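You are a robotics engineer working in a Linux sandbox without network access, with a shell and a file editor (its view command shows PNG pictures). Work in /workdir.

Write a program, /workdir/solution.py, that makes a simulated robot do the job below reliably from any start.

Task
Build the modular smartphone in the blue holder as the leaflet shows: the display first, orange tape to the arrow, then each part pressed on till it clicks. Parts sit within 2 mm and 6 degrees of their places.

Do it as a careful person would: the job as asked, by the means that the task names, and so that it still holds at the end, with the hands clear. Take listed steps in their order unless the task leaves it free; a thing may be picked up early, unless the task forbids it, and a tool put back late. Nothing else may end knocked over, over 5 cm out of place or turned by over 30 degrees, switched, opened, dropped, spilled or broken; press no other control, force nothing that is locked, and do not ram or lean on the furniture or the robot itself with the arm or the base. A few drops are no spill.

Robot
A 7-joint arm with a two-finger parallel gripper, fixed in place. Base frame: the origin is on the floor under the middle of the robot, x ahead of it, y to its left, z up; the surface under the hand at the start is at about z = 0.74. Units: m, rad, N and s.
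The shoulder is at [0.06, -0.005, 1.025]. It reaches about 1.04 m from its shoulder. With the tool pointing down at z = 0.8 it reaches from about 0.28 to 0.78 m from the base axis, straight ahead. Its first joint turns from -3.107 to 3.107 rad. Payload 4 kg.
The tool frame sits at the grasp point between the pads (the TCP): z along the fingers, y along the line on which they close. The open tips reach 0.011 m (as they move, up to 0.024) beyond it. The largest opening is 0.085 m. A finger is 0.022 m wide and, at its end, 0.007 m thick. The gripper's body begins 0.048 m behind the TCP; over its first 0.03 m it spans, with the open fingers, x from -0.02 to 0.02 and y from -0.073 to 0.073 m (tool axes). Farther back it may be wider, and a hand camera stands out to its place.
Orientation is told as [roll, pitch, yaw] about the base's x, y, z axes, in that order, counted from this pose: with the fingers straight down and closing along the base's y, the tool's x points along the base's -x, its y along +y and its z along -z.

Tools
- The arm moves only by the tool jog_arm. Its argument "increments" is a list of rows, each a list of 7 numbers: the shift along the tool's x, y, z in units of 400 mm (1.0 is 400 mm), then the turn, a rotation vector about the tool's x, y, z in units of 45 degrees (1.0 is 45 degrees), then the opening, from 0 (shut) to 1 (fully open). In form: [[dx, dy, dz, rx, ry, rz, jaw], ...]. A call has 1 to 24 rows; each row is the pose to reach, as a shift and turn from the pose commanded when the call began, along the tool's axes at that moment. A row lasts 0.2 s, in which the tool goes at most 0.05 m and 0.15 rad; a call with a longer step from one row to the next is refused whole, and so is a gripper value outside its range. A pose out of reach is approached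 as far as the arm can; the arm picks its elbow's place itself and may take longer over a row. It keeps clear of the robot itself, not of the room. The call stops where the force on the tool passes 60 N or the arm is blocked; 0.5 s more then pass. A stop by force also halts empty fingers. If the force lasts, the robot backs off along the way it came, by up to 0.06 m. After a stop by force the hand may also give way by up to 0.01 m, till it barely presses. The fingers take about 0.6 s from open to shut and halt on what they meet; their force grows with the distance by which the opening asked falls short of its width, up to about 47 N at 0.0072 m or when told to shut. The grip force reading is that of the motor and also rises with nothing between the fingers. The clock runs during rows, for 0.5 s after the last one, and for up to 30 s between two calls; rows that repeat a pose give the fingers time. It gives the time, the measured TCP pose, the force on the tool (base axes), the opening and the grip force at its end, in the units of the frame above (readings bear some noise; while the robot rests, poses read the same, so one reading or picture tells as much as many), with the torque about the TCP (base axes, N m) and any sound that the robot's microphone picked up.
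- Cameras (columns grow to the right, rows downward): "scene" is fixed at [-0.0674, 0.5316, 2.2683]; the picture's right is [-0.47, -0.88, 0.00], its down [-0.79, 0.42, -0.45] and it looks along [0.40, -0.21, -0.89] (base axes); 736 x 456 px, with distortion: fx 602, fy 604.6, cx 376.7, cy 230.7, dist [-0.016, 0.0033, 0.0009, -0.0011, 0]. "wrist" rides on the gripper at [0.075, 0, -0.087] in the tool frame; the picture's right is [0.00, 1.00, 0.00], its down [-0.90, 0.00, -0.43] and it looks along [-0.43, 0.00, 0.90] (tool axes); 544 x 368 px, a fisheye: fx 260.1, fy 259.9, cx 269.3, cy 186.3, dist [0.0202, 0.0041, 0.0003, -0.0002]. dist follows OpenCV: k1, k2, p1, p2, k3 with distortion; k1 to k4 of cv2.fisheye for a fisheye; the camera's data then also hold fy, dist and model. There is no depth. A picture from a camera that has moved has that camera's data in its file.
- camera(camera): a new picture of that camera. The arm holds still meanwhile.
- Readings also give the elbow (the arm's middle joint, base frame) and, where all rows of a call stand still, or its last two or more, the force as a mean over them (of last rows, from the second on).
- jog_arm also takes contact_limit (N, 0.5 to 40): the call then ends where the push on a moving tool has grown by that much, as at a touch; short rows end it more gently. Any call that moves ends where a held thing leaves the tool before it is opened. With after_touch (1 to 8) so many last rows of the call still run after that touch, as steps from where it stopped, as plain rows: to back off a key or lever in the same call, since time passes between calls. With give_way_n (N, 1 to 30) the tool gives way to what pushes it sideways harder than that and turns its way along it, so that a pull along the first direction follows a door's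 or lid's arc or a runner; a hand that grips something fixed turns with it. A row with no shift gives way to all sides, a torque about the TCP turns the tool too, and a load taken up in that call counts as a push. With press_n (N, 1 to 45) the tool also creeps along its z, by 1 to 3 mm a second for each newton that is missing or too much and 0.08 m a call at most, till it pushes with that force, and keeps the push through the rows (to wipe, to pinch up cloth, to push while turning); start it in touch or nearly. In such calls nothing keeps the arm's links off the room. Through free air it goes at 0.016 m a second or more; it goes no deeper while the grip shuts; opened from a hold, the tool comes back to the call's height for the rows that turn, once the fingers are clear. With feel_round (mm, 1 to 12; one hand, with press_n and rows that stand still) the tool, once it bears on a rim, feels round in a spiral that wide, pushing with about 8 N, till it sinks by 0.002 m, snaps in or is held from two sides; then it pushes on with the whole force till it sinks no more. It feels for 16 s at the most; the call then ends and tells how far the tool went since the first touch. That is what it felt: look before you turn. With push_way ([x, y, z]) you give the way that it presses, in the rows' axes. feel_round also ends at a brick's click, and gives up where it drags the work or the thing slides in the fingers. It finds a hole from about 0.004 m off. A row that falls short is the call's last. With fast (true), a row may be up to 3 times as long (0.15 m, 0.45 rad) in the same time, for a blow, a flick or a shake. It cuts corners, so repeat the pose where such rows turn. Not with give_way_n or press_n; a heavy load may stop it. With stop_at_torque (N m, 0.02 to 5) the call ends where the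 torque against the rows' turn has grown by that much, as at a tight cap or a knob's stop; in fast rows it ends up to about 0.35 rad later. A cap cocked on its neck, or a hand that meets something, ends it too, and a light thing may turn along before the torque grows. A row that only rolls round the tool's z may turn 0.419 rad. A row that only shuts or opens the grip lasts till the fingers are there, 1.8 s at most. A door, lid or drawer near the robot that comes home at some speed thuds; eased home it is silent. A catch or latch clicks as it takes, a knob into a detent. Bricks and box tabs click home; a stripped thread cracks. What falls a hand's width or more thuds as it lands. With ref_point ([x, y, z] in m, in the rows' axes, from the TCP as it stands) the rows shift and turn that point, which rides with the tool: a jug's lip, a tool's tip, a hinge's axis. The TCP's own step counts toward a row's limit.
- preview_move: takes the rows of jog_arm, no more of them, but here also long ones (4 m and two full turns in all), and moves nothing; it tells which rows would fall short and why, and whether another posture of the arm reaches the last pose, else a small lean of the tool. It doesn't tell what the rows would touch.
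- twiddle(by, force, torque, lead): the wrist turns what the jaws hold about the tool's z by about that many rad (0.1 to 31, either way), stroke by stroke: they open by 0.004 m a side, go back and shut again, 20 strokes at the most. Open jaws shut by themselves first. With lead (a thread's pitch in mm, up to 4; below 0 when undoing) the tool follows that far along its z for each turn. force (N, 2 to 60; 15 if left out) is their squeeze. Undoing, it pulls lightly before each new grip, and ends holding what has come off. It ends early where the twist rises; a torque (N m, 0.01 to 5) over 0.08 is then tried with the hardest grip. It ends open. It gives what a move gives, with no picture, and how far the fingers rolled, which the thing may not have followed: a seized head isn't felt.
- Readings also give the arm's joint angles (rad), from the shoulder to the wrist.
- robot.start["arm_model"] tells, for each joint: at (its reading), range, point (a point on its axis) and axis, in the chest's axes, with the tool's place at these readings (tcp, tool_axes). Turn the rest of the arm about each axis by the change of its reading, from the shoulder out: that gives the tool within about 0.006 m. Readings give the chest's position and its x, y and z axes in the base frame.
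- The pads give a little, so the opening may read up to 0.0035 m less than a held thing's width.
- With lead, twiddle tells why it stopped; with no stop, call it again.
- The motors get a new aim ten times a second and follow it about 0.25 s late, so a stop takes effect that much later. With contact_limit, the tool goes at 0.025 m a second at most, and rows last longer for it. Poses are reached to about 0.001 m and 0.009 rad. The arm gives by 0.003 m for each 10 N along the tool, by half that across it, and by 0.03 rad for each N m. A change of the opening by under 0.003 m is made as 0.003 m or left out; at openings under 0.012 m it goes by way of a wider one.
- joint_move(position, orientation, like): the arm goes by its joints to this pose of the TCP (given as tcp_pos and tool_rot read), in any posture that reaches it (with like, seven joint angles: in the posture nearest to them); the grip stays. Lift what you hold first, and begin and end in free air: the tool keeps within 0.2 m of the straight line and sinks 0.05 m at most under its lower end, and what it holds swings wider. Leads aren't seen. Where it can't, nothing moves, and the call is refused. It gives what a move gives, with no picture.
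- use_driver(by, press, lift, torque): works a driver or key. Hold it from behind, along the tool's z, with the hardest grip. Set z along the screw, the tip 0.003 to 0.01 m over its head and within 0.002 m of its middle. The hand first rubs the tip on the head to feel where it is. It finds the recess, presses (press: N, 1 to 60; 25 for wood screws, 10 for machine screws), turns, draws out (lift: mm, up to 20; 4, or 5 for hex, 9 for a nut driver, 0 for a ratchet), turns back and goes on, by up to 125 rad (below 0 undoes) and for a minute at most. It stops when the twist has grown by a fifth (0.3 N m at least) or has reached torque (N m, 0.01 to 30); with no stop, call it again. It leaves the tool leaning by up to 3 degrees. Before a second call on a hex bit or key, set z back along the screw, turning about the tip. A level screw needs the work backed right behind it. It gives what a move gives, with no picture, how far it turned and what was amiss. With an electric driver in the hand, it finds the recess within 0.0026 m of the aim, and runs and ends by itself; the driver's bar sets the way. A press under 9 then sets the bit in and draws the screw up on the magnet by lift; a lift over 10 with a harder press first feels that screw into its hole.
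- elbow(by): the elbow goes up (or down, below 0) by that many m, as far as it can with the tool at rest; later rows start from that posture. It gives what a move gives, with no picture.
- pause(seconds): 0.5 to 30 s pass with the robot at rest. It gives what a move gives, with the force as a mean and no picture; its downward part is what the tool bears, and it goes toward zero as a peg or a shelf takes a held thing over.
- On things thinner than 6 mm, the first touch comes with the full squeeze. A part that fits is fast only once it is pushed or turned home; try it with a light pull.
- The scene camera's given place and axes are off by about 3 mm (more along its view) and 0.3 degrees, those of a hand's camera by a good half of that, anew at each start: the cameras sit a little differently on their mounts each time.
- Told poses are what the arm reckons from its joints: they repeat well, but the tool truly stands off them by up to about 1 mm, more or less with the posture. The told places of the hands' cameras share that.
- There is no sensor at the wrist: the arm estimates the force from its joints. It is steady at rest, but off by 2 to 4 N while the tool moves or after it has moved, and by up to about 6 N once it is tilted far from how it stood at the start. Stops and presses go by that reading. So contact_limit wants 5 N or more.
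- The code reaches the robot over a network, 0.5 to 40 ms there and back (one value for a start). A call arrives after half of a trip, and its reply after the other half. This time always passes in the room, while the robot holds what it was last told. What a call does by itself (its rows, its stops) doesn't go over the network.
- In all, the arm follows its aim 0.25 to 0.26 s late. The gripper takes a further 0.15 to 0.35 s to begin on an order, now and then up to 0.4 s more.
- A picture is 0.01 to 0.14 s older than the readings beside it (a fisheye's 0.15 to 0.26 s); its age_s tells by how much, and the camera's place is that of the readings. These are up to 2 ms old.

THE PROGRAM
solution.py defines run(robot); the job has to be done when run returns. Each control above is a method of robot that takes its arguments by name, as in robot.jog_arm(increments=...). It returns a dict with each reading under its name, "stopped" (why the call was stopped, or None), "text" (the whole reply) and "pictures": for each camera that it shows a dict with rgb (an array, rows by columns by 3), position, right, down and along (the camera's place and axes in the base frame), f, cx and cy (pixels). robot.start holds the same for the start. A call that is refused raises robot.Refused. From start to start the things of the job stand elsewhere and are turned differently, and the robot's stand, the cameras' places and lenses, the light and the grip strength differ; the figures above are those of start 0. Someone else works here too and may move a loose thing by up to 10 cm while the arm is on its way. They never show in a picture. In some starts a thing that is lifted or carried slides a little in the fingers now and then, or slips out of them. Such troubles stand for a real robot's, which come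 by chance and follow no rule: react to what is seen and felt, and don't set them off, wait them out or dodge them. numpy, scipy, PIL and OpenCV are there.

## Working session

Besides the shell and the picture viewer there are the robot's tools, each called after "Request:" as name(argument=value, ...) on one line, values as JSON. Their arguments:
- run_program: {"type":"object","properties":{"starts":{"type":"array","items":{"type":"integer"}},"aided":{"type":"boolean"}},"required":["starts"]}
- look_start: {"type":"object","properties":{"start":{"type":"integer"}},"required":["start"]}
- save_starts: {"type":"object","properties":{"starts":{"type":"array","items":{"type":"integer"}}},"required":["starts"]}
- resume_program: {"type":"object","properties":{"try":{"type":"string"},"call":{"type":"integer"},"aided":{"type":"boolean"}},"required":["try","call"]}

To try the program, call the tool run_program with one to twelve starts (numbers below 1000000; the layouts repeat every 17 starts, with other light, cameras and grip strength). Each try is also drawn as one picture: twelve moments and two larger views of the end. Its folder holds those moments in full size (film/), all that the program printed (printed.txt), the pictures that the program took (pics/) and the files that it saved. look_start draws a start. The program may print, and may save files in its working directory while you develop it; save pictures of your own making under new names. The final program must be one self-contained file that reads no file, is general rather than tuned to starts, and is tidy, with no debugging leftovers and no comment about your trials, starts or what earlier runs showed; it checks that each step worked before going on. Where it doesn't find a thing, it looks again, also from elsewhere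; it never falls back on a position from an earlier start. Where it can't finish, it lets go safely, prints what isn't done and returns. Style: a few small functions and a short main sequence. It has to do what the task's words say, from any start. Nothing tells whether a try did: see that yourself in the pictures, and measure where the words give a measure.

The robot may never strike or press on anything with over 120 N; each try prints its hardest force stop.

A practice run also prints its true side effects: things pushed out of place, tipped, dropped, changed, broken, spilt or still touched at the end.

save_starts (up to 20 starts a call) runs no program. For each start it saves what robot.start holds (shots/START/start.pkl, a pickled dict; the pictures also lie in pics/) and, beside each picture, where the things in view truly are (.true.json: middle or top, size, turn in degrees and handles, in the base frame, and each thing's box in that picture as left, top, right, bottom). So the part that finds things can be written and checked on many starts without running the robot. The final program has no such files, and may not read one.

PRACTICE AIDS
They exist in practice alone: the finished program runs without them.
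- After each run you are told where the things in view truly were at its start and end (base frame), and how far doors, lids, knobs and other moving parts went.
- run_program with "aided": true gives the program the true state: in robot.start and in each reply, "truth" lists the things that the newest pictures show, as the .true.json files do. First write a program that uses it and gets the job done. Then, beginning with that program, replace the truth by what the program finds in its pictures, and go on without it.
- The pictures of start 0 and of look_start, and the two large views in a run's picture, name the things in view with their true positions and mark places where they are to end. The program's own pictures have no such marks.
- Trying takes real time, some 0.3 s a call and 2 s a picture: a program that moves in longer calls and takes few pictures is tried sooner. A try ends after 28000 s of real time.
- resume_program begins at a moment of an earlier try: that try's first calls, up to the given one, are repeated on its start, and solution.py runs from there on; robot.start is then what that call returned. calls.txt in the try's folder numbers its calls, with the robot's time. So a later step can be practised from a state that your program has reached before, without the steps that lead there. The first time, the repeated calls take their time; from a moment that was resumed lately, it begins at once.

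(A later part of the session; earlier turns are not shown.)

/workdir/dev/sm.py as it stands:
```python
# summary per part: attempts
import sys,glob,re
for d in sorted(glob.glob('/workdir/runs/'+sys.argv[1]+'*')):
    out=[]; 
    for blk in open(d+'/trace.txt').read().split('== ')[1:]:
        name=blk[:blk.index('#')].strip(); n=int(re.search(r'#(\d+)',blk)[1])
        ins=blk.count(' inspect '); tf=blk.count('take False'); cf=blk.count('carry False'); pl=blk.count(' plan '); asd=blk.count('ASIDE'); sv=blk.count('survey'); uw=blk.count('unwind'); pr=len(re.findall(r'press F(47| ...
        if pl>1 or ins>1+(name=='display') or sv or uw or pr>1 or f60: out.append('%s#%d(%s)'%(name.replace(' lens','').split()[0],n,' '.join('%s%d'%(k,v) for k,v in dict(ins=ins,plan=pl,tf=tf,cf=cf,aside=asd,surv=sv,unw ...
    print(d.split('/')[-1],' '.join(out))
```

```bash
cd /workdir; cp -r src src_v8; python3 dev/sm.py 063; for s in 126 128 131 133; do echo "## $s"; grep "^==\|FLIPPED\|believed\|take False\|carry False" runs/063_start$s/trace.txt | awk '/== (speaker|radio|processor)/{p=1; printf "\n%s:", $2; next} /^==/{p=0} p{gsub(/ +/," "); sub(/believed tilt /,""); sub(/ true /,"/"); printf " %s;", substr($0,1,22)}'; echo; done
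```

```text
063_start126 speaker#290(ins7 plan7 aside5 unw2 hard2) logic#668(ins2 plan1 hard1) radio#771(ins7 plan7 aside5 unw1 hard2) processor#1052(ins7 plan7 aside5 unw1 hard2)
063_start128 display#83(ins3 plan2 cf1) speaker#295(ins7 plan7 aside5 unw2 hard2) radio#735(ins7 plan7 aside5 unw2 hard2) processor#1033(ins7 plan7 aside5 unw2 hard1)
063_start131 speaker#276(ins9 plan7 aside5 unw2 hard2) logic#644(ins2 plan1 hard1) radio#741(ins2 plan2 aside1 hard1) processor#829(ins7 plan7 aside5 unw2 hard1)
063_start133 speaker#274(ins7 plan7 aside5 unw2 hard2) radio#734(ins7 plan7 aside5 unw2 hard1) processor#1047(ins2 plan2 aside1)
## 126

speaker:  FLIPPED [];  0/[];  180/[180];  180/[180];  91/[90];  0/[0];
radio:  FLIPPED [180];  0/[180];  180/[180];  180/[180];  92/[90];  0/[0];
processor:  FLIPPED [180];  0/[180];  180/[180];  180/[180];  91/[90];  0/[0];
## 128

speaker:  FLIPPED [180];  0/[180];  180/[180];  180/[];  91/[90];  0/[0];
radio:  FLIPPED [180];  0/[180];  180/[180];  180/[180];  93/[90];  0/[0];
processor:  FLIPPED [180];  0/[180];  180/[180];  180/[];  91/[90];  0/[0];
## 131

speaker:  FLIPPED [180];  0/[180];  180/[180];  180/[180];  90/[90];  0/[0];
radio:  FLIPPED [0];  0/[0];
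processor:  FLIPPED [];  0/[];  180/[180];  180/[180];  90/[90];  0/[0];
## 133

speaker:  FLIPPED [];  0/[];  180/[180];  180/[];  90/[90];  0/[0];
radio:  FLIPPED [180];  0/[180];  180/[180];  180/[180];  91/[90];  0/[0];
processor:  FLIPPED [0];  0/[0];
```

```bash
cd /workdir && ls && cat mk.sh && diff -r src src_v8 && wc -l src/*.py
```

```text
data
dev
mk.sh
pics
runs
shots
solution.py
src
src_v1
src_v2
src_v3
src_v4
src_v5
src_v6
src_v7
src_v8
start0
view
#!/bin/bash
cd /workdir
if [ "$1" = final ]; then cat src/[a-z]_*.py > solution.py; else cat src/[a-z]_*.py dev/wrap.py $1 > solution.py; fi
python3 -c "import ast;ast.parse(open('solution.py').read())"; wc -l solution.py
  116 src/a_geometry.py
  136 src/b_pictures.py
  261 src/c_shapes.py
   44 src/d_parts.py
  159 src/e_hand.py
   83 src/f_holder.py
  270 src/g_bench.py
  182 src/h_grips.py
  166 src/i_task.py
 1417 total
```

```bash
cd /workdir && cat src/a_geometry.py src/b_pictures.py src/c_shapes.py src/d_parts.py
```

```text
import numpy as np
import cv2
from collections import namedtuple
from itertools import chain, islice, product
from scipy.optimize import least_squares
from scipy.spatial import cKDTree
from scipy.spatial.distance import cdist
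from scipy.spatial.transform import Rotation as Rot

# ---------------------------------------------------------------- geometry

MM = 0.001
OPEN = 0.085
TABLE, MAT, STAND = 0.740, 0.745, 0.752
UP = np.array([0.0, 0.0, 1.0])
STILL = np.zeros(3)
TOOL_DOWN = np.diag([-1.0, 1.0, -1.0])
SHOULDER = np.array([0.06, -0.005, 1.025])
WRIST_BEHIND_TCP, EASY_REACH, FULL_REACH = 0.3095, 0.702, 0.726
CAMERA_AT = np.array([0.0751, 0.0, -0.0874])
CAMERA_AXES = np.array([[0, 1, 0], [-0.90283, 0, -0.43], [-0.43, 0, 0.90283]]).T


class Pose(namedtuple('Pose', 'centre axes')):
    """Where a thing is: its middle, and its own axes as columns."""

    def place(self, points):
        return self.centre + points @ self.axes.T

    def moved(self, shift, turn=STILL):
        return Pose(self.centre + shift, Rot.from_rotvec(turn).as_matrix() @ self.axes)

    def carrying(self, inner):
        """The pose of a thing whose pose within this one is given."""
        return Pose(self.place(inner.centre), self.axes @ inner.axes)

    def within(self, outer):
        return Pose((self.centre - outer.centre) @ outer.axes, outer.axes.T @ self.axes)

    def reversed(self):
        return Pose(self.centre, self.axes * [1, -1, -1])

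    def turn_to(self, other):
        return Rot.from_matrix(other.axes @ self.axes.T).as_rotvec()

    @property
    def yaw(self):
        return heading(self.axes[:, 0])

    @property
    def tilt(self):
        return np.arccos(np.clip(self.axes[2, 2], -1, 1))


def about(axis, angle):
    return Rot.from_euler(axis, angle).as_matrix()


def tool_axes(angles):
    return Rot.from_euler('xyz', angles).as_matrix() @ TOOL_DOWN


def tool_angles(tool):
    """Roll, pitch and yaw, the yaw counted so that the wrist gets there without winding up."""
    roll, pitch, yaw = Rot.from_matrix(tool.axes @ TOOL_DOWN).as_euler('xyz')
    away = heading(tool.centre - SHOULDER)
    return np.array([roll, pitch, away + (yaw - away) % (2 * np.pi)])


def wrap(angle, period=2 * np.pi):
    return (angle + period / 2) % period - period / 2


def heading(vector):
    return np.arctan2(vector[1], vector[0])


def at_height(p, z):
    return np.array([p[0], p[1], z])


def apart(p, q):
    """Horizontal distance."""
    return np.linalg.norm((p - q)[..., :2], axis=-1)


def grid(*ranges):
    return np.stack(np.meshgrid(*ranges), -1).reshape(-1, len(ranges))


def tip_reach(opening):
    """How far the fingertips stand out beyond the TCP at this opening."""
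    return np.sqrt(0.0575 ** 2 - (opening / 2 - 0.0055) ** 2) - 0.033


def hand_hull(opening):
    """The corners of the fingertips, the knuckles and the wrist with its camera, in the tool's axes."""
    tips, knuckles = opening / 2 + 0.007, opening / 3 + 0.045
    return np.vstack([grid([-0.011, 0.011], [-tips, tips], [tip_reach(opening)]),
                      grid([-0.02, 0.02], [-knuckles, knuckles], [-0.05]),
                      grid([-0.045, 0.095], [-0.035, 0.035], [-0.085])])


def box(size):
    return grid(*[[-0.5, 0.5]] * 3) * size


def strain(tool):
    """0 for a pose within easy reach, up to 1 with the arm nearly stretched, 9 or more out of reach."""
    wound = abs(tool_angles(tool)[2] - heading(tool.centre - SHOULDER) - np.pi)
    wrist = tool.place(-WRIST_BEHIND_TCP * UP)
    cramped = apart(wrist, SHOULDER) < (0.23 if wrist[2] > SHOULDER[2] else 0.3)
    stretch = max(0, (np.linalg.norm(wrist - SHOULDER) - EASY_REACH) / (FULL_REACH - EASY_REACH))
    return stretch + 9 * (wound > 2.5 or cramped or stretch > 1)


# ---------------------------------------------------------------- pictures

# Each colour's RGB in plain light and under glare, when the mat is (144, 160, 143).
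COLOURS = {
    'mat': ((144, 160, 143), (172, 190, 171)), 'table': ((175, 160, 127), (200, 184, 150)),
    'black': ((45, 44, 43), (90, 88, 85)), 'slate': ((70, 70, 73), (120, 122, 125)),
    'grey': ((190, 189, 186), (245, 243, 238)),
    'orange': ((215, 118, 55), (245, 172, 118)), 'copper': ((200, 118, 55), (235, 212, 140)),
    'gold': ((215, 180, 90), (235, 228, 185)), 'red': ((178, 68, 62), (205, 115, 108)),
    'blue': ((62, 98, 160), (110, 170, 220)), 'purple': ((105, 72, 140), (140, 112, 172)),
    'green': ((50, 95, 62), (108, 138, 116)), 'teal': ((45, 138, 132), (100, 190, 186)),
}
COLOUR_NAMES = [*COLOURS, 'dark', 'light', 'glass', 'ground']
GROUND, GREEN_MAT, ORANGE = map(COLOUR_NAMES.index, ['ground', 'mat', 'orange'])
MAT_HUE, TABLE_HUE = np.array([-0.105, -0.115]), np.array([0.09, -0.23])


def colour_table():
    """For each colour name, how well each RGB value (at 6 bits a channel) agrees with it."""
    def lab(rgb):
        return cv2.cvtColor(np.float32(np.clip(rgb, 0, 255) / 255)[None], cv2.COLOR_RGB2Lab)[0] * [0.4, 1, 1]

    values = np.indices((64, 64, 64)).reshape(3, -1).T * 4 + 2
    gaps = []
    for plain, glaring in np.array(list(COLOURS.values())):
        looks = [np.linspace(0.5 * plain, plain, 8)] + [np.linspace(plain, glaring, 12) * k for k in (0.9, 1, 1.12)]
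        gaps.append(cdist(lab(values), lab(np.vstack(looks)), 'sqeuclidean').min(1))
    table = np.exp((np.min(gaps, 0) - gaps) / 25 - np.array(gaps) / 1500)
    brightness = values @ [0.3, 0.6, 0.1]
    darkness = np.clip((135 - brightness) / 40, 0, 1)
    return np.float32([*table, darkness, np.clip((brightness - 80) / 40, 0, 1), table[2:5].max(0), table[:2].max(0)])


AGREEMENT = colour_table()


def hues(rgb):
    logs = np.log(cv2.blur(np.float32(rgb), (5, 5)) + 1)
    return logs[..., [0, 2]] - logs[..., [1]]


def white_balance(rgb):
    """The channel gains that give both the mats and the table their known hues."""
    seen, casts = cKDTree(hues(rgb)[::3, ::3].reshape(-1, 2)), grid(*[np.arange(-0.35, 0.35, 0.01)] * 2)
    counts = [seen.query_ball_point(hue + casts, 0.025, return_length=True) + 1 for hue in (MAT_HUE, TABLE_HUE)]
    return np.exp(-np.insert(casts[np.prod(counts, 0).argmax()], 1, 0))


class Picture:
    """A picture of the hand camera, with the poses of camera and tool."""

    def __init__(self, data, mount, gains, opening):
        self.data = data
        self.told = Rot.from_matrix(np.array([data['right'], data['down'], data['along']]).T).as_matrix()
        axes = self.told @ CAMERA_AXES.T
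        self.tool = Pose(data['position'] - axes @ CAMERA_AT, axes)
        self.set_mount(mount)
        rgb = data['rgb'] * gains
        rgb[data['rgb'].min(2) > 235] = 255
        ground = np.linalg.norm(hues(rgb)[:, :, None] - [MAT_HUE, TABLE_HUE], axis=-1).min(-1) < 0.04
        self.rgb = np.float32(rgb * 160 / np.median(rgb[ground, 1] if ground.any() else 160))
        levels = np.clip(cv2.resize(self.rgb, None, fx=2, fy=2), 0, 255).astype(np.int32) // 4
        self.codes = levels @ np.int32([4096, 64, 1])
        self.clear = self.clear_view(opening)
        self.holder = np.zeros_like(self.clear)

    def set_mount(self, mount):
        self.eye = self.data['position'] + self.told @ mount[:3]
        self.axes = self.told @ Rot.from_rotvec(mount[3:]).as_matrix()

    def project(self, points):
        d, k = self.data, self.data['dist'].tolist()
        x, y, z = np.moveaxis((points - self.eye.astype(points.dtype)) @ self.axes.astype(points.dtype), -1, 0)
        r = np.hypot(x, y) + 1e-12
        t = np.arctan2(r, z)
        t2 = t * t
        s = t * (1 + t2 * (k[0] + t2 * (k[1] + t2 * (k[2] + t2 * k[3])))) / r
        return np.stack([d['cx'] + d['f'] * x * s, d['cy'] + d['fy'] * y * s], -1)

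    def clear_view(self, opening):
        """Mask, at twice the picture's size, of what neither the gripper nor the lens rim hides."""
        mask = np.zeros(self.codes.shape, np.uint8)
        cv2.circle(mask, (int(2 * self.data['cx']), int(2 * self.data['cy'])), int(2.06 * self.data['f']), 1, -1)
        inner, tip = opening / 2 - 0.5 * MM, tip_reach(opening) + MM
        boxes = [grid([-0.03, 0.03], [-0.07, 0.07], [-0.06, -0.045])]
        for side in (-1, 1):
            finger = grid([-0.012, 0.012], [side * inner, side * (inner + 0.009)], [-0.02, tip])
            knuckle = grid([-0.02, 0.02], [side * inner, side * (inner + 0.035)], [-0.05, tip - 0.035])
            boxes += [finger, knuckle]
        mask[[0, -1]] = mask[:, [0, -1]] = 0
        return mask.astype(bool) & ~np.any([self.cover(self.tool.place(corners)) for corners in boxes], 0)

    def cover(self, corners):
        """Mask of what a convex thing with these corners covers."""
        hull = cv2.convexHull(np.int32(2 * self.project(corners)))
        return cv2.fillConvexPoly(np.zeros(self.codes.shape, np.uint8), hull, 1).astype(bool)

    def cells(self, points):
        pixels = (2 * self.project(points) + 1).astype(np.int32)
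        return pixels[..., 1].clip(0, len(self.codes) - 1), pixels[..., 0].clip(0, self.codes.shape[1] - 1)

    def sees(self, points):
        return self.clear[self.cells(points)]

    def shows(self, points, colours, unseen=0):
        """How well the picture agrees with these colours at these points. The holder and all on it count as ground."""
        cells = self.cells(points)
        agree = np.maximum(AGREEMENT[colours, self.codes[cells]], (colours == GROUND) & self.holder[cells])
        return np.where(self.clear[cells], agree, unseen)

    def brightness(self, points):
        return self.codes[self.cells(points)] // 64 % 64 * 4 + 2

    def bare_table(self, points):
        rows, columns = self.cells(points)
        return (np.linalg.norm(hues(self.rgb)[rows // 2, columns // 2] - TABLE_HUE, axis=-1) < 0.07) & self.clear[rows, columns]

    def edges(self, points, tangents, reach):
        """The strongest near edge within reach (pixels) of each point: its pixel, its normal, and whether there is one."""
        pixels = self.project(points)
        along = self.project(points + tangents * 1e-4) - pixels
        along /= np.linalg.norm(along, axis=1, keepdims=True) + 1e-12
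        across = along[:, ::-1] * [1, -1]
        steps = np.arange(-reach - 1, reach + 1.01, 0.25)
        lines = pixels[:, None] + steps[:, None] * across[:, None]
        profile = np.mean([cv2.remap(self.rgb, np.float32(lines + side * along[:, None]), None, cv2.INTER_CUBIC)
                           for side in (-0.7, 0, 0.7)], 0)
        slope = np.linalg.norm(profile[:, 6:] - profile[:, :-6], axis=2)
        peaks = (slope[:, 1:-1] >= slope[:, :-2]) & (slope[:, 1:-1] >= slope[:, 2:])
        best = (slope[:, 1:-1] * peaks * np.exp(-(steps[4:-4] / reach) ** 2)).argmax(1) + 1
        before, peak, after = (slope[np.arange(len(best)), best + k] for k in (-1, 0, 1))
        shift = steps[best + 3] + 0.25 * np.clip(0.5 * (before - after) / np.minimum(before - 2 * peak + after, -1e-6), -1, 1)
        found = (peak >= np.maximum(before, after)) & (peak > 10) & self.sees(points)
        return pixels + across * shift[:, None], across, found


# ---------------------------------------------------------------- shapes, and finding them in pictures

Layer = namedtuple('Layer', 'colour length width radius u v bottom top', defaults=(0, 0, None, None))
UPRIGHT, ALL_ROUND = [np.eye(3)], (0, 2 * np.pi)
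COMPASS = about('z', np.arange(8) * np.pi / 4)[:, :, 0]
LYING = np.array([2 * MM, 2 * MM, 2 * MM, 0, 0, 0.1])
LEANING = np.array([2 * MM, 2 * MM, 2 * MM, 0.15, 0.15, 0.1])


def disc(colour, across, u=0, v=0, **heights):
    return Layer(colour, across, across, across / 2, u, v, **heights)


def outside(layer, points):
    """Signed distance from a layer's outline."""
    excess = np.abs(points[:, :2] - [layer.u, layer.v]) - [layer.length / 2, layer.width / 2] + layer.radius
    return np.linalg.norm(np.maximum(excess, 0), axis=1) + np.minimum(excess.max(1), 0) - layer.radius


def outline(layer, count):
    """Points evenly spread round a layer, with their outward normals."""
    angles = (np.arange(201) + 0.5) * np.pi / 100
    circle = np.c_[np.cos(angles), np.sin(angles)]
    core = np.array([layer.length, layer.width]) / 2 - layer.radius
    dense = np.sign(circle) * core + layer.radius * circle
    way = np.r_[0, np.cumsum(np.linalg.norm(np.diff(dense, axis=0), axis=1))]
    points = np.array([np.interp((np.arange(count) + 0.5) / count * way[-1], way, c) for c in dense.T]).T
    normals = points - points.clip(-core, core)
    normals /= np.linalg.norm(normals, axis=1, keepdims=True)
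    return np.c_[points + [layer.u, layer.v], np.zeros(count)], np.c_[normals, np.zeros(count)]


class Shape:
    """A body and the layers on its top (in mm), as sample points round its middle (in m).

    A sample is a row: a point, the normal of a face that must be in view, the normal of one that must not,
    then a tangent (edges) or the number of its layer (spots).
    """

    def __init__(self, height, body, *layers):
        self.size = np.array([body.length, body.width, height]) * MM
        self.round, self.small = body.radius * 2 == body.length, min(body.length, body.width) < 20
        self.plain = not layers and max(body.length, body.width) < 20
        self.middle = UP * height / 2
        self.pitch = np.clip(self.size[:2].min() / 6, 2 * MM, 6 * MM)
        body = body._replace(bottom=body.bottom or 0, top=body.top or height)
        self.layers = [body] + [layer._replace(top=layer.top or body.top) for layer in layers]
        self.colours = np.array([COLOUR_NAMES.index(layer.colour) for layer in self.layers])
        self.edges = np.vstack([self.rim(layer) for layer in self.layers] + [self.corners(body)])
        self.spots, self.shares = self.faces()
        self.around = self.surround(body)
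        self.sides = (np.vstack([outline(body, 120)[0] + UP * z for z in (body.bottom, body.top)]) - self.middle) * MM

    def rows(self, points, *columns):
        return np.hstack([(points - self.middle) * MM] + [np.broadcast_to(c, (len(points), np.shape(c)[-1])) for c in columns])

    def rim(self, layer):
        """The edges round a layer's top and, if it is thick, round its underside."""
        points, normals = outline(layer, int(np.clip((layer.length + layer.width) * 0.8, 12, 72)))
        tangents, top = np.cross(UP, normals), points + UP * layer.top
        rows = [self.rows(top, UP, -UP, tangents)]
        if layer.bottom is not None:
            bottom = points + UP * layer.bottom
            rows += [self.rows(top, normals, UP, tangents),
                     self.rows(bottom, normals, -UP, tangents), self.rows(bottom, -UP, UP, tangents)]
        return np.vstack(rows)

    def corners(self, body):
        """The upright edges of a box, or those of a cylinder's silhouette."""
        step = np.pi / (16 if self.round else 4)
        angles, heights = grid(np.arange(step, 2 * np.pi, 2 * step), np.linspace(body.bottom, body.top, 7)[1::2]).T
        before, own, after = (about('z', angles + turn)[:, :, 0] for turn in (-step, 0, step))
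        core = np.array([body.length / 2 - body.radius, body.width / 2 - body.radius, 0])
        points = np.sign(own) * core + own * body.radius + np.outer(heights, UP)
        return np.vstack([self.rows(points, before, after if self.round else -before, UP), self.rows(points, after, before, UP)])

    def surround(self, body):
        """Points just outside the body's silhouette."""
        points, normals = outline(body, 32)
        rows = []
        for height, face in ((body.top, UP), (body.bottom, -UP)):
            beyond = points + UP * height + 1.8 * (normals + face)
            rows += [self.rows(beyond, face, normals, [0]), self.rows(beyond, normals, face, [0])]
        return np.vstack(rows)

    def faces(self):
        """Spots on the layers, the underside and the sides, and the share of the top that each layer takes."""
        body = self.layers[0]
        points = grid(np.linspace(-0.5, 0.5, 61) * body.length, np.linspace(-0.5, 0.5, 47) * body.width, [0])
        points = np.random.default_rng(0).permutation(points)
        gaps = np.array([outside(layer, points) for layer in self.layers])
        rows, shares = [], []
        for number, layer in enumerate(self.layers):
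            margin = np.minimum(-gaps[number], gaps[number + 1:].min(0, initial=99))
            shares.append(np.mean(margin > 0))
            own = points[margin > min(margin.max() * 0.5, 1.5)][:12 if number else 30]
            rows.append(self.rows(own + UP * layer.top, UP, -UP, [number]))
        sides, normals = outline(body, 40)
        rows += [self.rows(points[gaps[0] < -1.5][:30] + UP * body.bottom, -UP, UP, [0]),
                 self.rows(sides + UP * (body.bottom + body.top) / 2, normals, -normals, [0])]
        return np.vstack(rows), np.array(shares)

    @property
    def rests(self):
        """The ways in which it can lie on level ground: upright, upside down and, unless it is large, on a side."""
        sides = [about('x', np.pi / 2), about('y', np.pi / 2), about('x', -np.pi / 2), about('y', -np.pi / 2)]
        return [np.eye(3), about('x', np.pi)] + sides[:1 if self.round else 4 * self.small]

    def postures(self, near):
        """The ways in which it may be found, likeliest first: rests, freedom, range of yaw, and a weight. If it has fallen, it may
        be tilted, still turned about as it was, or, if it is small, lean half-way between two rests. Long things seldom tumble."""
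        tumbles = 0.83 if self.size.max() < 0.03 else 0.65
        yield UPRIGHT, LYING, ALL_ROUND, 1
        if near:
            tilts = COMPASS * [0.4, min(0.4, 0.022 / self.size[0]), 0]
            yield UPRIGHT + list(Rot.from_rotvec(tilts).as_matrix()), LEANING, near.yaw + np.array([-0.4, 0.45]), 0.92
        yield self.rests[1:], LYING, ALL_ROUND, tumbles
        yield UPRIGHT, LEANING, ALL_ROUND, tumbles + 0.07 if near else 0.9
        if self.small:
            turns = about('z', np.arange(1 if self.round else 4) * np.pi / 2)
            yield [about('x', angle) @ turn for angle in (0.8, 2.35) for turn in turns], LEANING, ALL_ROUND, tumbles - 0.03

    def half_height(self, axes):
        return np.abs(axes[2]) @ self.size / 2


def in_view(samples, eyes):
    """Which samples count from these eye points (in the shape's own axes)."""
    def facing(normals):
        return eyes @ normals.T > (samples[:, :3] * normals).sum(1)

    return facing(samples[:, 3:6]) & ~facing(samples[:, 6:9])


def likeness(shape, pictures, centres, axes):
    """From 0 to 1 for each pose (all with the same side up): its layers show their colours, and around it is bare ground,
    or at least another colour or shade."""
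    spots = shape.spots[shape.spots[:, 3:6] @ axes[0, 2] > 0.57]
    layers = spots[:, 9].astype(int)
    numbers = np.unique(layers)
    inner, outer = (np.float32(samples[:, :3] @ axes.transpose(0, 2, 1) + centres[:, None]) for samples in (spots, shape.around))
    scores = 0
    for picture in pictures:
        agree = picture.shows(inner, shape.colours[layers], 0.4)
        agree = np.array([agree[:, layers == number].mean(1) for number in numbers])
        body, ground = picture.shows(outer, np.array([shape.colours[0], GROUND])[:, None, None], 0.4)
        shade, beyond = picture.brightness(inner[:, layers == 0]), picture.brightness(outer)
        contrast = (np.abs(beyond - shade.mean(1, keepdims=True)) - 2 * shade.std(1, keepdims=True) - 10) / 30
        due = in_view(shape.around, np.einsum('ni,nij->nj', picture.eye - centres, axes))
        around = ((0.5 * np.maximum(1 - body, contrast.clip(0, 1)) + 0.5 * ground) * due).sum(1) / due.sum(1)
        scores += np.average(agree, 0, shape.shares[numbers]) * (0.35 + 0.65 * agree.mean(0)) * around
    return scores / len(pictures)


def search(shape, pictures, places, rests, freedom=LYING, turns=ALL_ROUND):
    """The likeliest poses of a shape that rests in one of these ways at one of these places, with their marks, best first."""
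    pitch = shape.pitch
    seeds = []
    for rest in rests:
        centres = places + UP * shape.half_height(rest)
        probes = centres[:, None] + grid([-1, 0, 1], [-1, 0, 1], [0]) * pitch
        colours = np.unique(shape.colours[shape.colours < len(COLOURS)])[:, None, None]
        shown = [picture.shows(probes, colours).max(0).mean(1) for picture in pictures]
        centres = centres[np.mean(shown, 0) > 0.3]
        yaws = [0] if shape.round and abs(rest[2, 2]) > 0.9 else np.arange(*turns, 2 * pitch / shape.size.max())
        for turn in about('z', yaws) @ rest if len(centres) else []:
            scores = likeness(shape, pictures, centres, np.broadcast_to(turn, (len(centres), 3, 3)))
            seeds += [(scores[k], Pose(centres[k], turn)) for k in np.argsort(-scores)[:20 + 100 // len(yaws)] if scores[k] > 0.1]
    kept = []
    for _, pose in sorted(seeds, key=lambda seed: -seed[0]):
        rivals = [other for other in kept if apart(other.centre, pose.centre) < 3.5 * pitch]
        if len(kept) < 6 + 4 * len(rests) and len(rivals) < 2 + 2 * len(rests) \
                and all(np.trace(other.axes.T @ pose.axes) < 2 for other in rivals):
            kept.append(pose)
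    return ranked(shape, [(tumble if freedom is LEANING else climb)(shape, pictures, pose) for pose in kept], pictures, freedom)


def ranked(shape, poses, pictures, freedom):
    """Fit and grade each of these poses; gives marks and poses, best first."""
    poses = [fit(shape, pose, pictures, freedom) for pose in poses]
    return sorted(((grade(shape, pose, pictures), pose) for pose in poses), key=lambda found: -found[0])


def polish(shape, pose, pictures, freedom):
    """Fit again from poses close by, and from its quarter turns, while that betters the mark; gives mark and pose."""
    mark = 0
    sizes = np.r_[[1.3 * MM] * 3, [3 * MM / shape.size.max()] * 3]
    for _ in range(4):
        steps = [k * step for step in np.diag(sizes)[freedom > 0] for k in (1, -1, 3, -3)[:2 if mark > 0.6 or not mark else 4]]
        poses = [Pose(pose.centre, pose.axes @ turn) for turn in about('z', np.arange(4) * np.pi / 2)]
        poses += [pose.moved(step[:3], step[3:]) for step in steps]
        before, (mark, pose) = mark, ranked(shape, poses, pictures, freedom)[0]
        if mark < before + 0.01:
            break
    return mark, pose


def climb(shape, pictures, pose):
    """Shift a pose, also along the first picture's line of sight, and turn it on the level till it is likeliest."""
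    ray = (pose.centre - pictures[0].eye) / (pose.centre - pictures[0].eye)[2]
    scan = grid([0], [0], sorted(np.arange(-14, 24, 2) * MM, key=abs), [0])
    nudges = grid([0, -1, 1], [0, -1, 1], [0], [0, -1, 1]) * shape.pitch
    for steps in [nudges * 0.5, scan, nudges * 0.4, nudges * 0.25, scan, nudges * 0.2, nudges * 0.1, nudges * 0.05]:
        centres = pose.centre + steps[:, :3] * [1, 1, 0] + steps[:, 2:3] * ray
        axes = about('z', steps[:, 3] * 2 / shape.size.max()) @ pose.axes
        above = centres[:, 2] - shape.half_height(pose.axes) > TABLE - 3 * MM
        best = (likeness(shape, pictures, centres, axes) * above - np.abs(steps[:, 2])).argmax()
        pose = Pose(centres[best], axes[best])
    return pose


def tumble(shape, pictures, pose):
    """Shift and tilt a pose at random, by ever less, keeping to the likeliest."""
    chance = np.random.default_rng(0)
    middle, spread = np.zeros(6), np.r_[0.7, 0.7, 1.2, np.array([2, 2, 1]) / shape.size.max()] * shape.pitch
    for _ in range(12):
        steps = middle + chance.normal(size=(150, 6)) * spread * np.sign(np.arange(150))[:, None]
        scores = likeness(shape, pictures, pose.centre + steps[:, :3], Rot.from_rotvec(steps[:, 3:]).as_matrix() @ pose.axes)
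        best = steps[np.argsort(-scores)[:15]]
        middle, spread = best.mean(0), 0.4 * spread + 0.6 * best.std(0)
    return pose.moved(*middle.reshape(2, 3))


def grade(shape, pose, pictures):
    """How well a pose explains the pictures' colours and edges, from 0 to 1. Edges behind the fingers count half."""
    due = sum(in_view(shape.edges, (picture.eye - pose.centre) @ pose.axes) @ (1 + picture.sees(pose.place(shape.edges[:, :3])))
              for picture in pictures) / 2
    on_edge = np.exp(-edge_misfit(shape, pose, pictures, 1.5)(pose) ** 2).sum() / due
    return likeness(shape, pictures, pose.centre[None], pose.axes[None])[0] ** 0.7 * on_edge


def edge_misfit(shape, pose, pictures, reach):
    """Find the shape's edges near a pose; gives a function that tells how far they are from any pose's (pixels)."""
    matches = []
    for picture in pictures:
        edges = shape.edges[in_view(shape.edges, (picture.eye - pose.centre) @ pose.axes)]
        pixels, across, found = picture.edges(pose.place(edges[:, :3]), edges[:, 9:] @ pose.axes.T, reach)
        matches.append((picture, edges[found, :3], pixels[found], across[found]))
    return lambda other: np.concatenate([((picture.project(other.place(points)) - pixels) * across).sum(1)
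                                         for picture, points, pixels, across in matches])


def fit(shape, pose, pictures, freedom):
    """Fit a pose to the edges in the pictures; freedom is how far it may shift and turn, along and about x, y, z."""
    start, change = pose, np.zeros(6)

    def changed(x):
        return start.moved(*(x * freedom).reshape(2, 3))

    for reach in (3, 2, 1.5, 1.5):
        misfit = edge_misfit(shape, changed(change), pictures, reach)
        errors = misfit(changed(change))
        slopes = np.array([misfit(changed(change + step)) - errors for step in np.eye(6) * 0.01]).T / 0.01
        step = np.zeros(6)
        for _ in range(6):
            weighted = slopes.T / (1 + ((errors + slopes @ step) / 0.4) ** 2)
            step = -np.linalg.solve(weighted @ slopes + 0.1 * np.eye(6), weighted @ errors + 0.1 * change)
        change += step
    return changed(change)


# ---------------------------------------------------------------- the holder and the parts, as the leaflet shows them

HOLDER = Shape(16, Layer('blue', 170, 96, 6.4, top=8), Layer('black', 122, 48, 4.3, bottom=8, top=16),
               *(disc('grey', 6.25, u, v, top=9.1) for u, v in grid([-78, 78], [-41, 41])))
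STOPS = [Layer('grey', length, width, 0, u * along, v * across, top=21)
         for length, width, u, v in [(10, 7, 55.5, 33.7), (7, 10, 70.7, 18)] for along, across in grid([-1, 1], [-1, 1])]
ARROW = grid([74.5, 76, 77.5], [-1.5, 0, 1.5], [0]) * MM
TAPE = Layer('orange', 14, 30, 0.3, 50)
SOCKETS = [Layer(colour, 4, 6, 0.3, u, v)
           for colour, u, v in [('purple', 12.8, 17), ('gold', 12.8, 1), ('red', 12.8, -16), ('copper', -12.8, -2)]]
RING = Shape(4, disc('black', 13.6), disc('light', 11.4), disc('glass', 8.2))

# seat: the place of the part's underside, in mm from the middle of the pad's top, u towards the arrow.
# across: the part's axis along which the jaws close. tips: the fingertips' height over its underside (mm).
# thin: it is gripped lightly and pressed home only after it has been let go.
Part = namedtuple('Part', 'name shape seat across tips turnable thin clicks', defaults=[True, False, True])
PARTS = [
    Part('display', Shape(2.7, Layer('black', 134, 60, 7), Layer('slate', 120, 50, 2), TAPE), (0, 0, 0), 1, -2,
         turnable=False, thin=True, clicks=False),
    Part('core frame', Shape(4.6, Layer('grey', 134, 60, 7, top=2.3), TAPE, Layer('copper', 59, 9, 0.3, -10)), (0, 0, 2.7), 1, -2,
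         turnable=False, thin=True),
    Part('vibration motor', Shape(6, disc('grey', 12), disc('red', 7.6)), (-54, -18, 5), 0, 1.5),
    Part('charging port', Shape(6, Layer('blue', 16, 14, 0.8), Layer('grey', 6.4, 8.4, 0.3, -4.8)), (-54, -2, 5), 0, 1.5, turnable=False),
    Part('speaker', Shape(6, Layer('black', 16, 16, 1.2)), (-54, 16, 5), 0, 1.5),
    Part('module bracket', Shape(5, Layer('grey', 18, 53.5, 0.5, bottom=3.5, top=4.8)), (-54, 0, 8), 0, -0.7),
    Part('logic board', Shape(3, Layer('green', 41, 52, 0.8, top=1.6), *SOCKETS), (42.7, 0, 5), 1, -2, turnable=False, thin=True),
    Part('SIM holder', Shape(5, Layer('grey', 12, 14, 0.8), Layer('gold', 8, 10, 0.3)), (29.9, -17, 7), 0, 0.5),
    Part('radio shield', Shape(5, Layer('copper', 12, 9, 0.8)), (29.9, -2, 7), 0, 0.5),
    Part('processor shield', Shape(5, Layer('grey', 12, 18, 0.8)), (29.9, 15, 7), 0, 0.5),
    Part('earpiece', Shape(5, Layer('red', 12, 16, 0.8), Layer('grey', 7, 12.5, 2)), (55.5, -16, 7), 0, 0.5),
    Part('zoom camera', Shape(5, Layer('gold', 12, 11, 0.8), disc('dark', 8.2)), (55.5, 1, 7), 0, 0.5),
    Part('wide camera', Shape(5, Layer('purple', 12, 14, 0.8), disc('dark', 9.4)), (55.5, 17, 7), 0, 0.5),
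    Part('battery', Shape(6, Layer('grey', 56, 42, 1), Layer('gold', 4, 41, 0.3, 26)), (-10, 0, 5), 1, 1.5, turnable=False),
    Part('charging coil', Shape(5, Layer('black', 40, 45.6, 0.5, bottom=3.5), disc('copper', 36.4), disc('dark', 15)), (-12, 0, 8), 1, 0),
    Part('back shell', Shape(10, Layer('teal', 134, 60, 7), disc('dark', 8.5, 55.5, 17), disc('dark', 8.5, 55.5, 1)), (0, 0, 5), 1, 3,
         turnable=False),
    Part('camera bezel', Shape(4, Layer('grey', 17, 33, 3, top=3), disc('dark', 9, 0, 8), disc('dark', 9, 0, -8)), (55.5, 9, 15), 0, -2,
         thin=True),
    Part('first lens ring', RING, (55.5, 17, 18), 0, -0.3),
    Part('second lens ring', RING, (55.5, 1, 18), 0, -0.3),
]
BEZEL = PARTS[-3]
```

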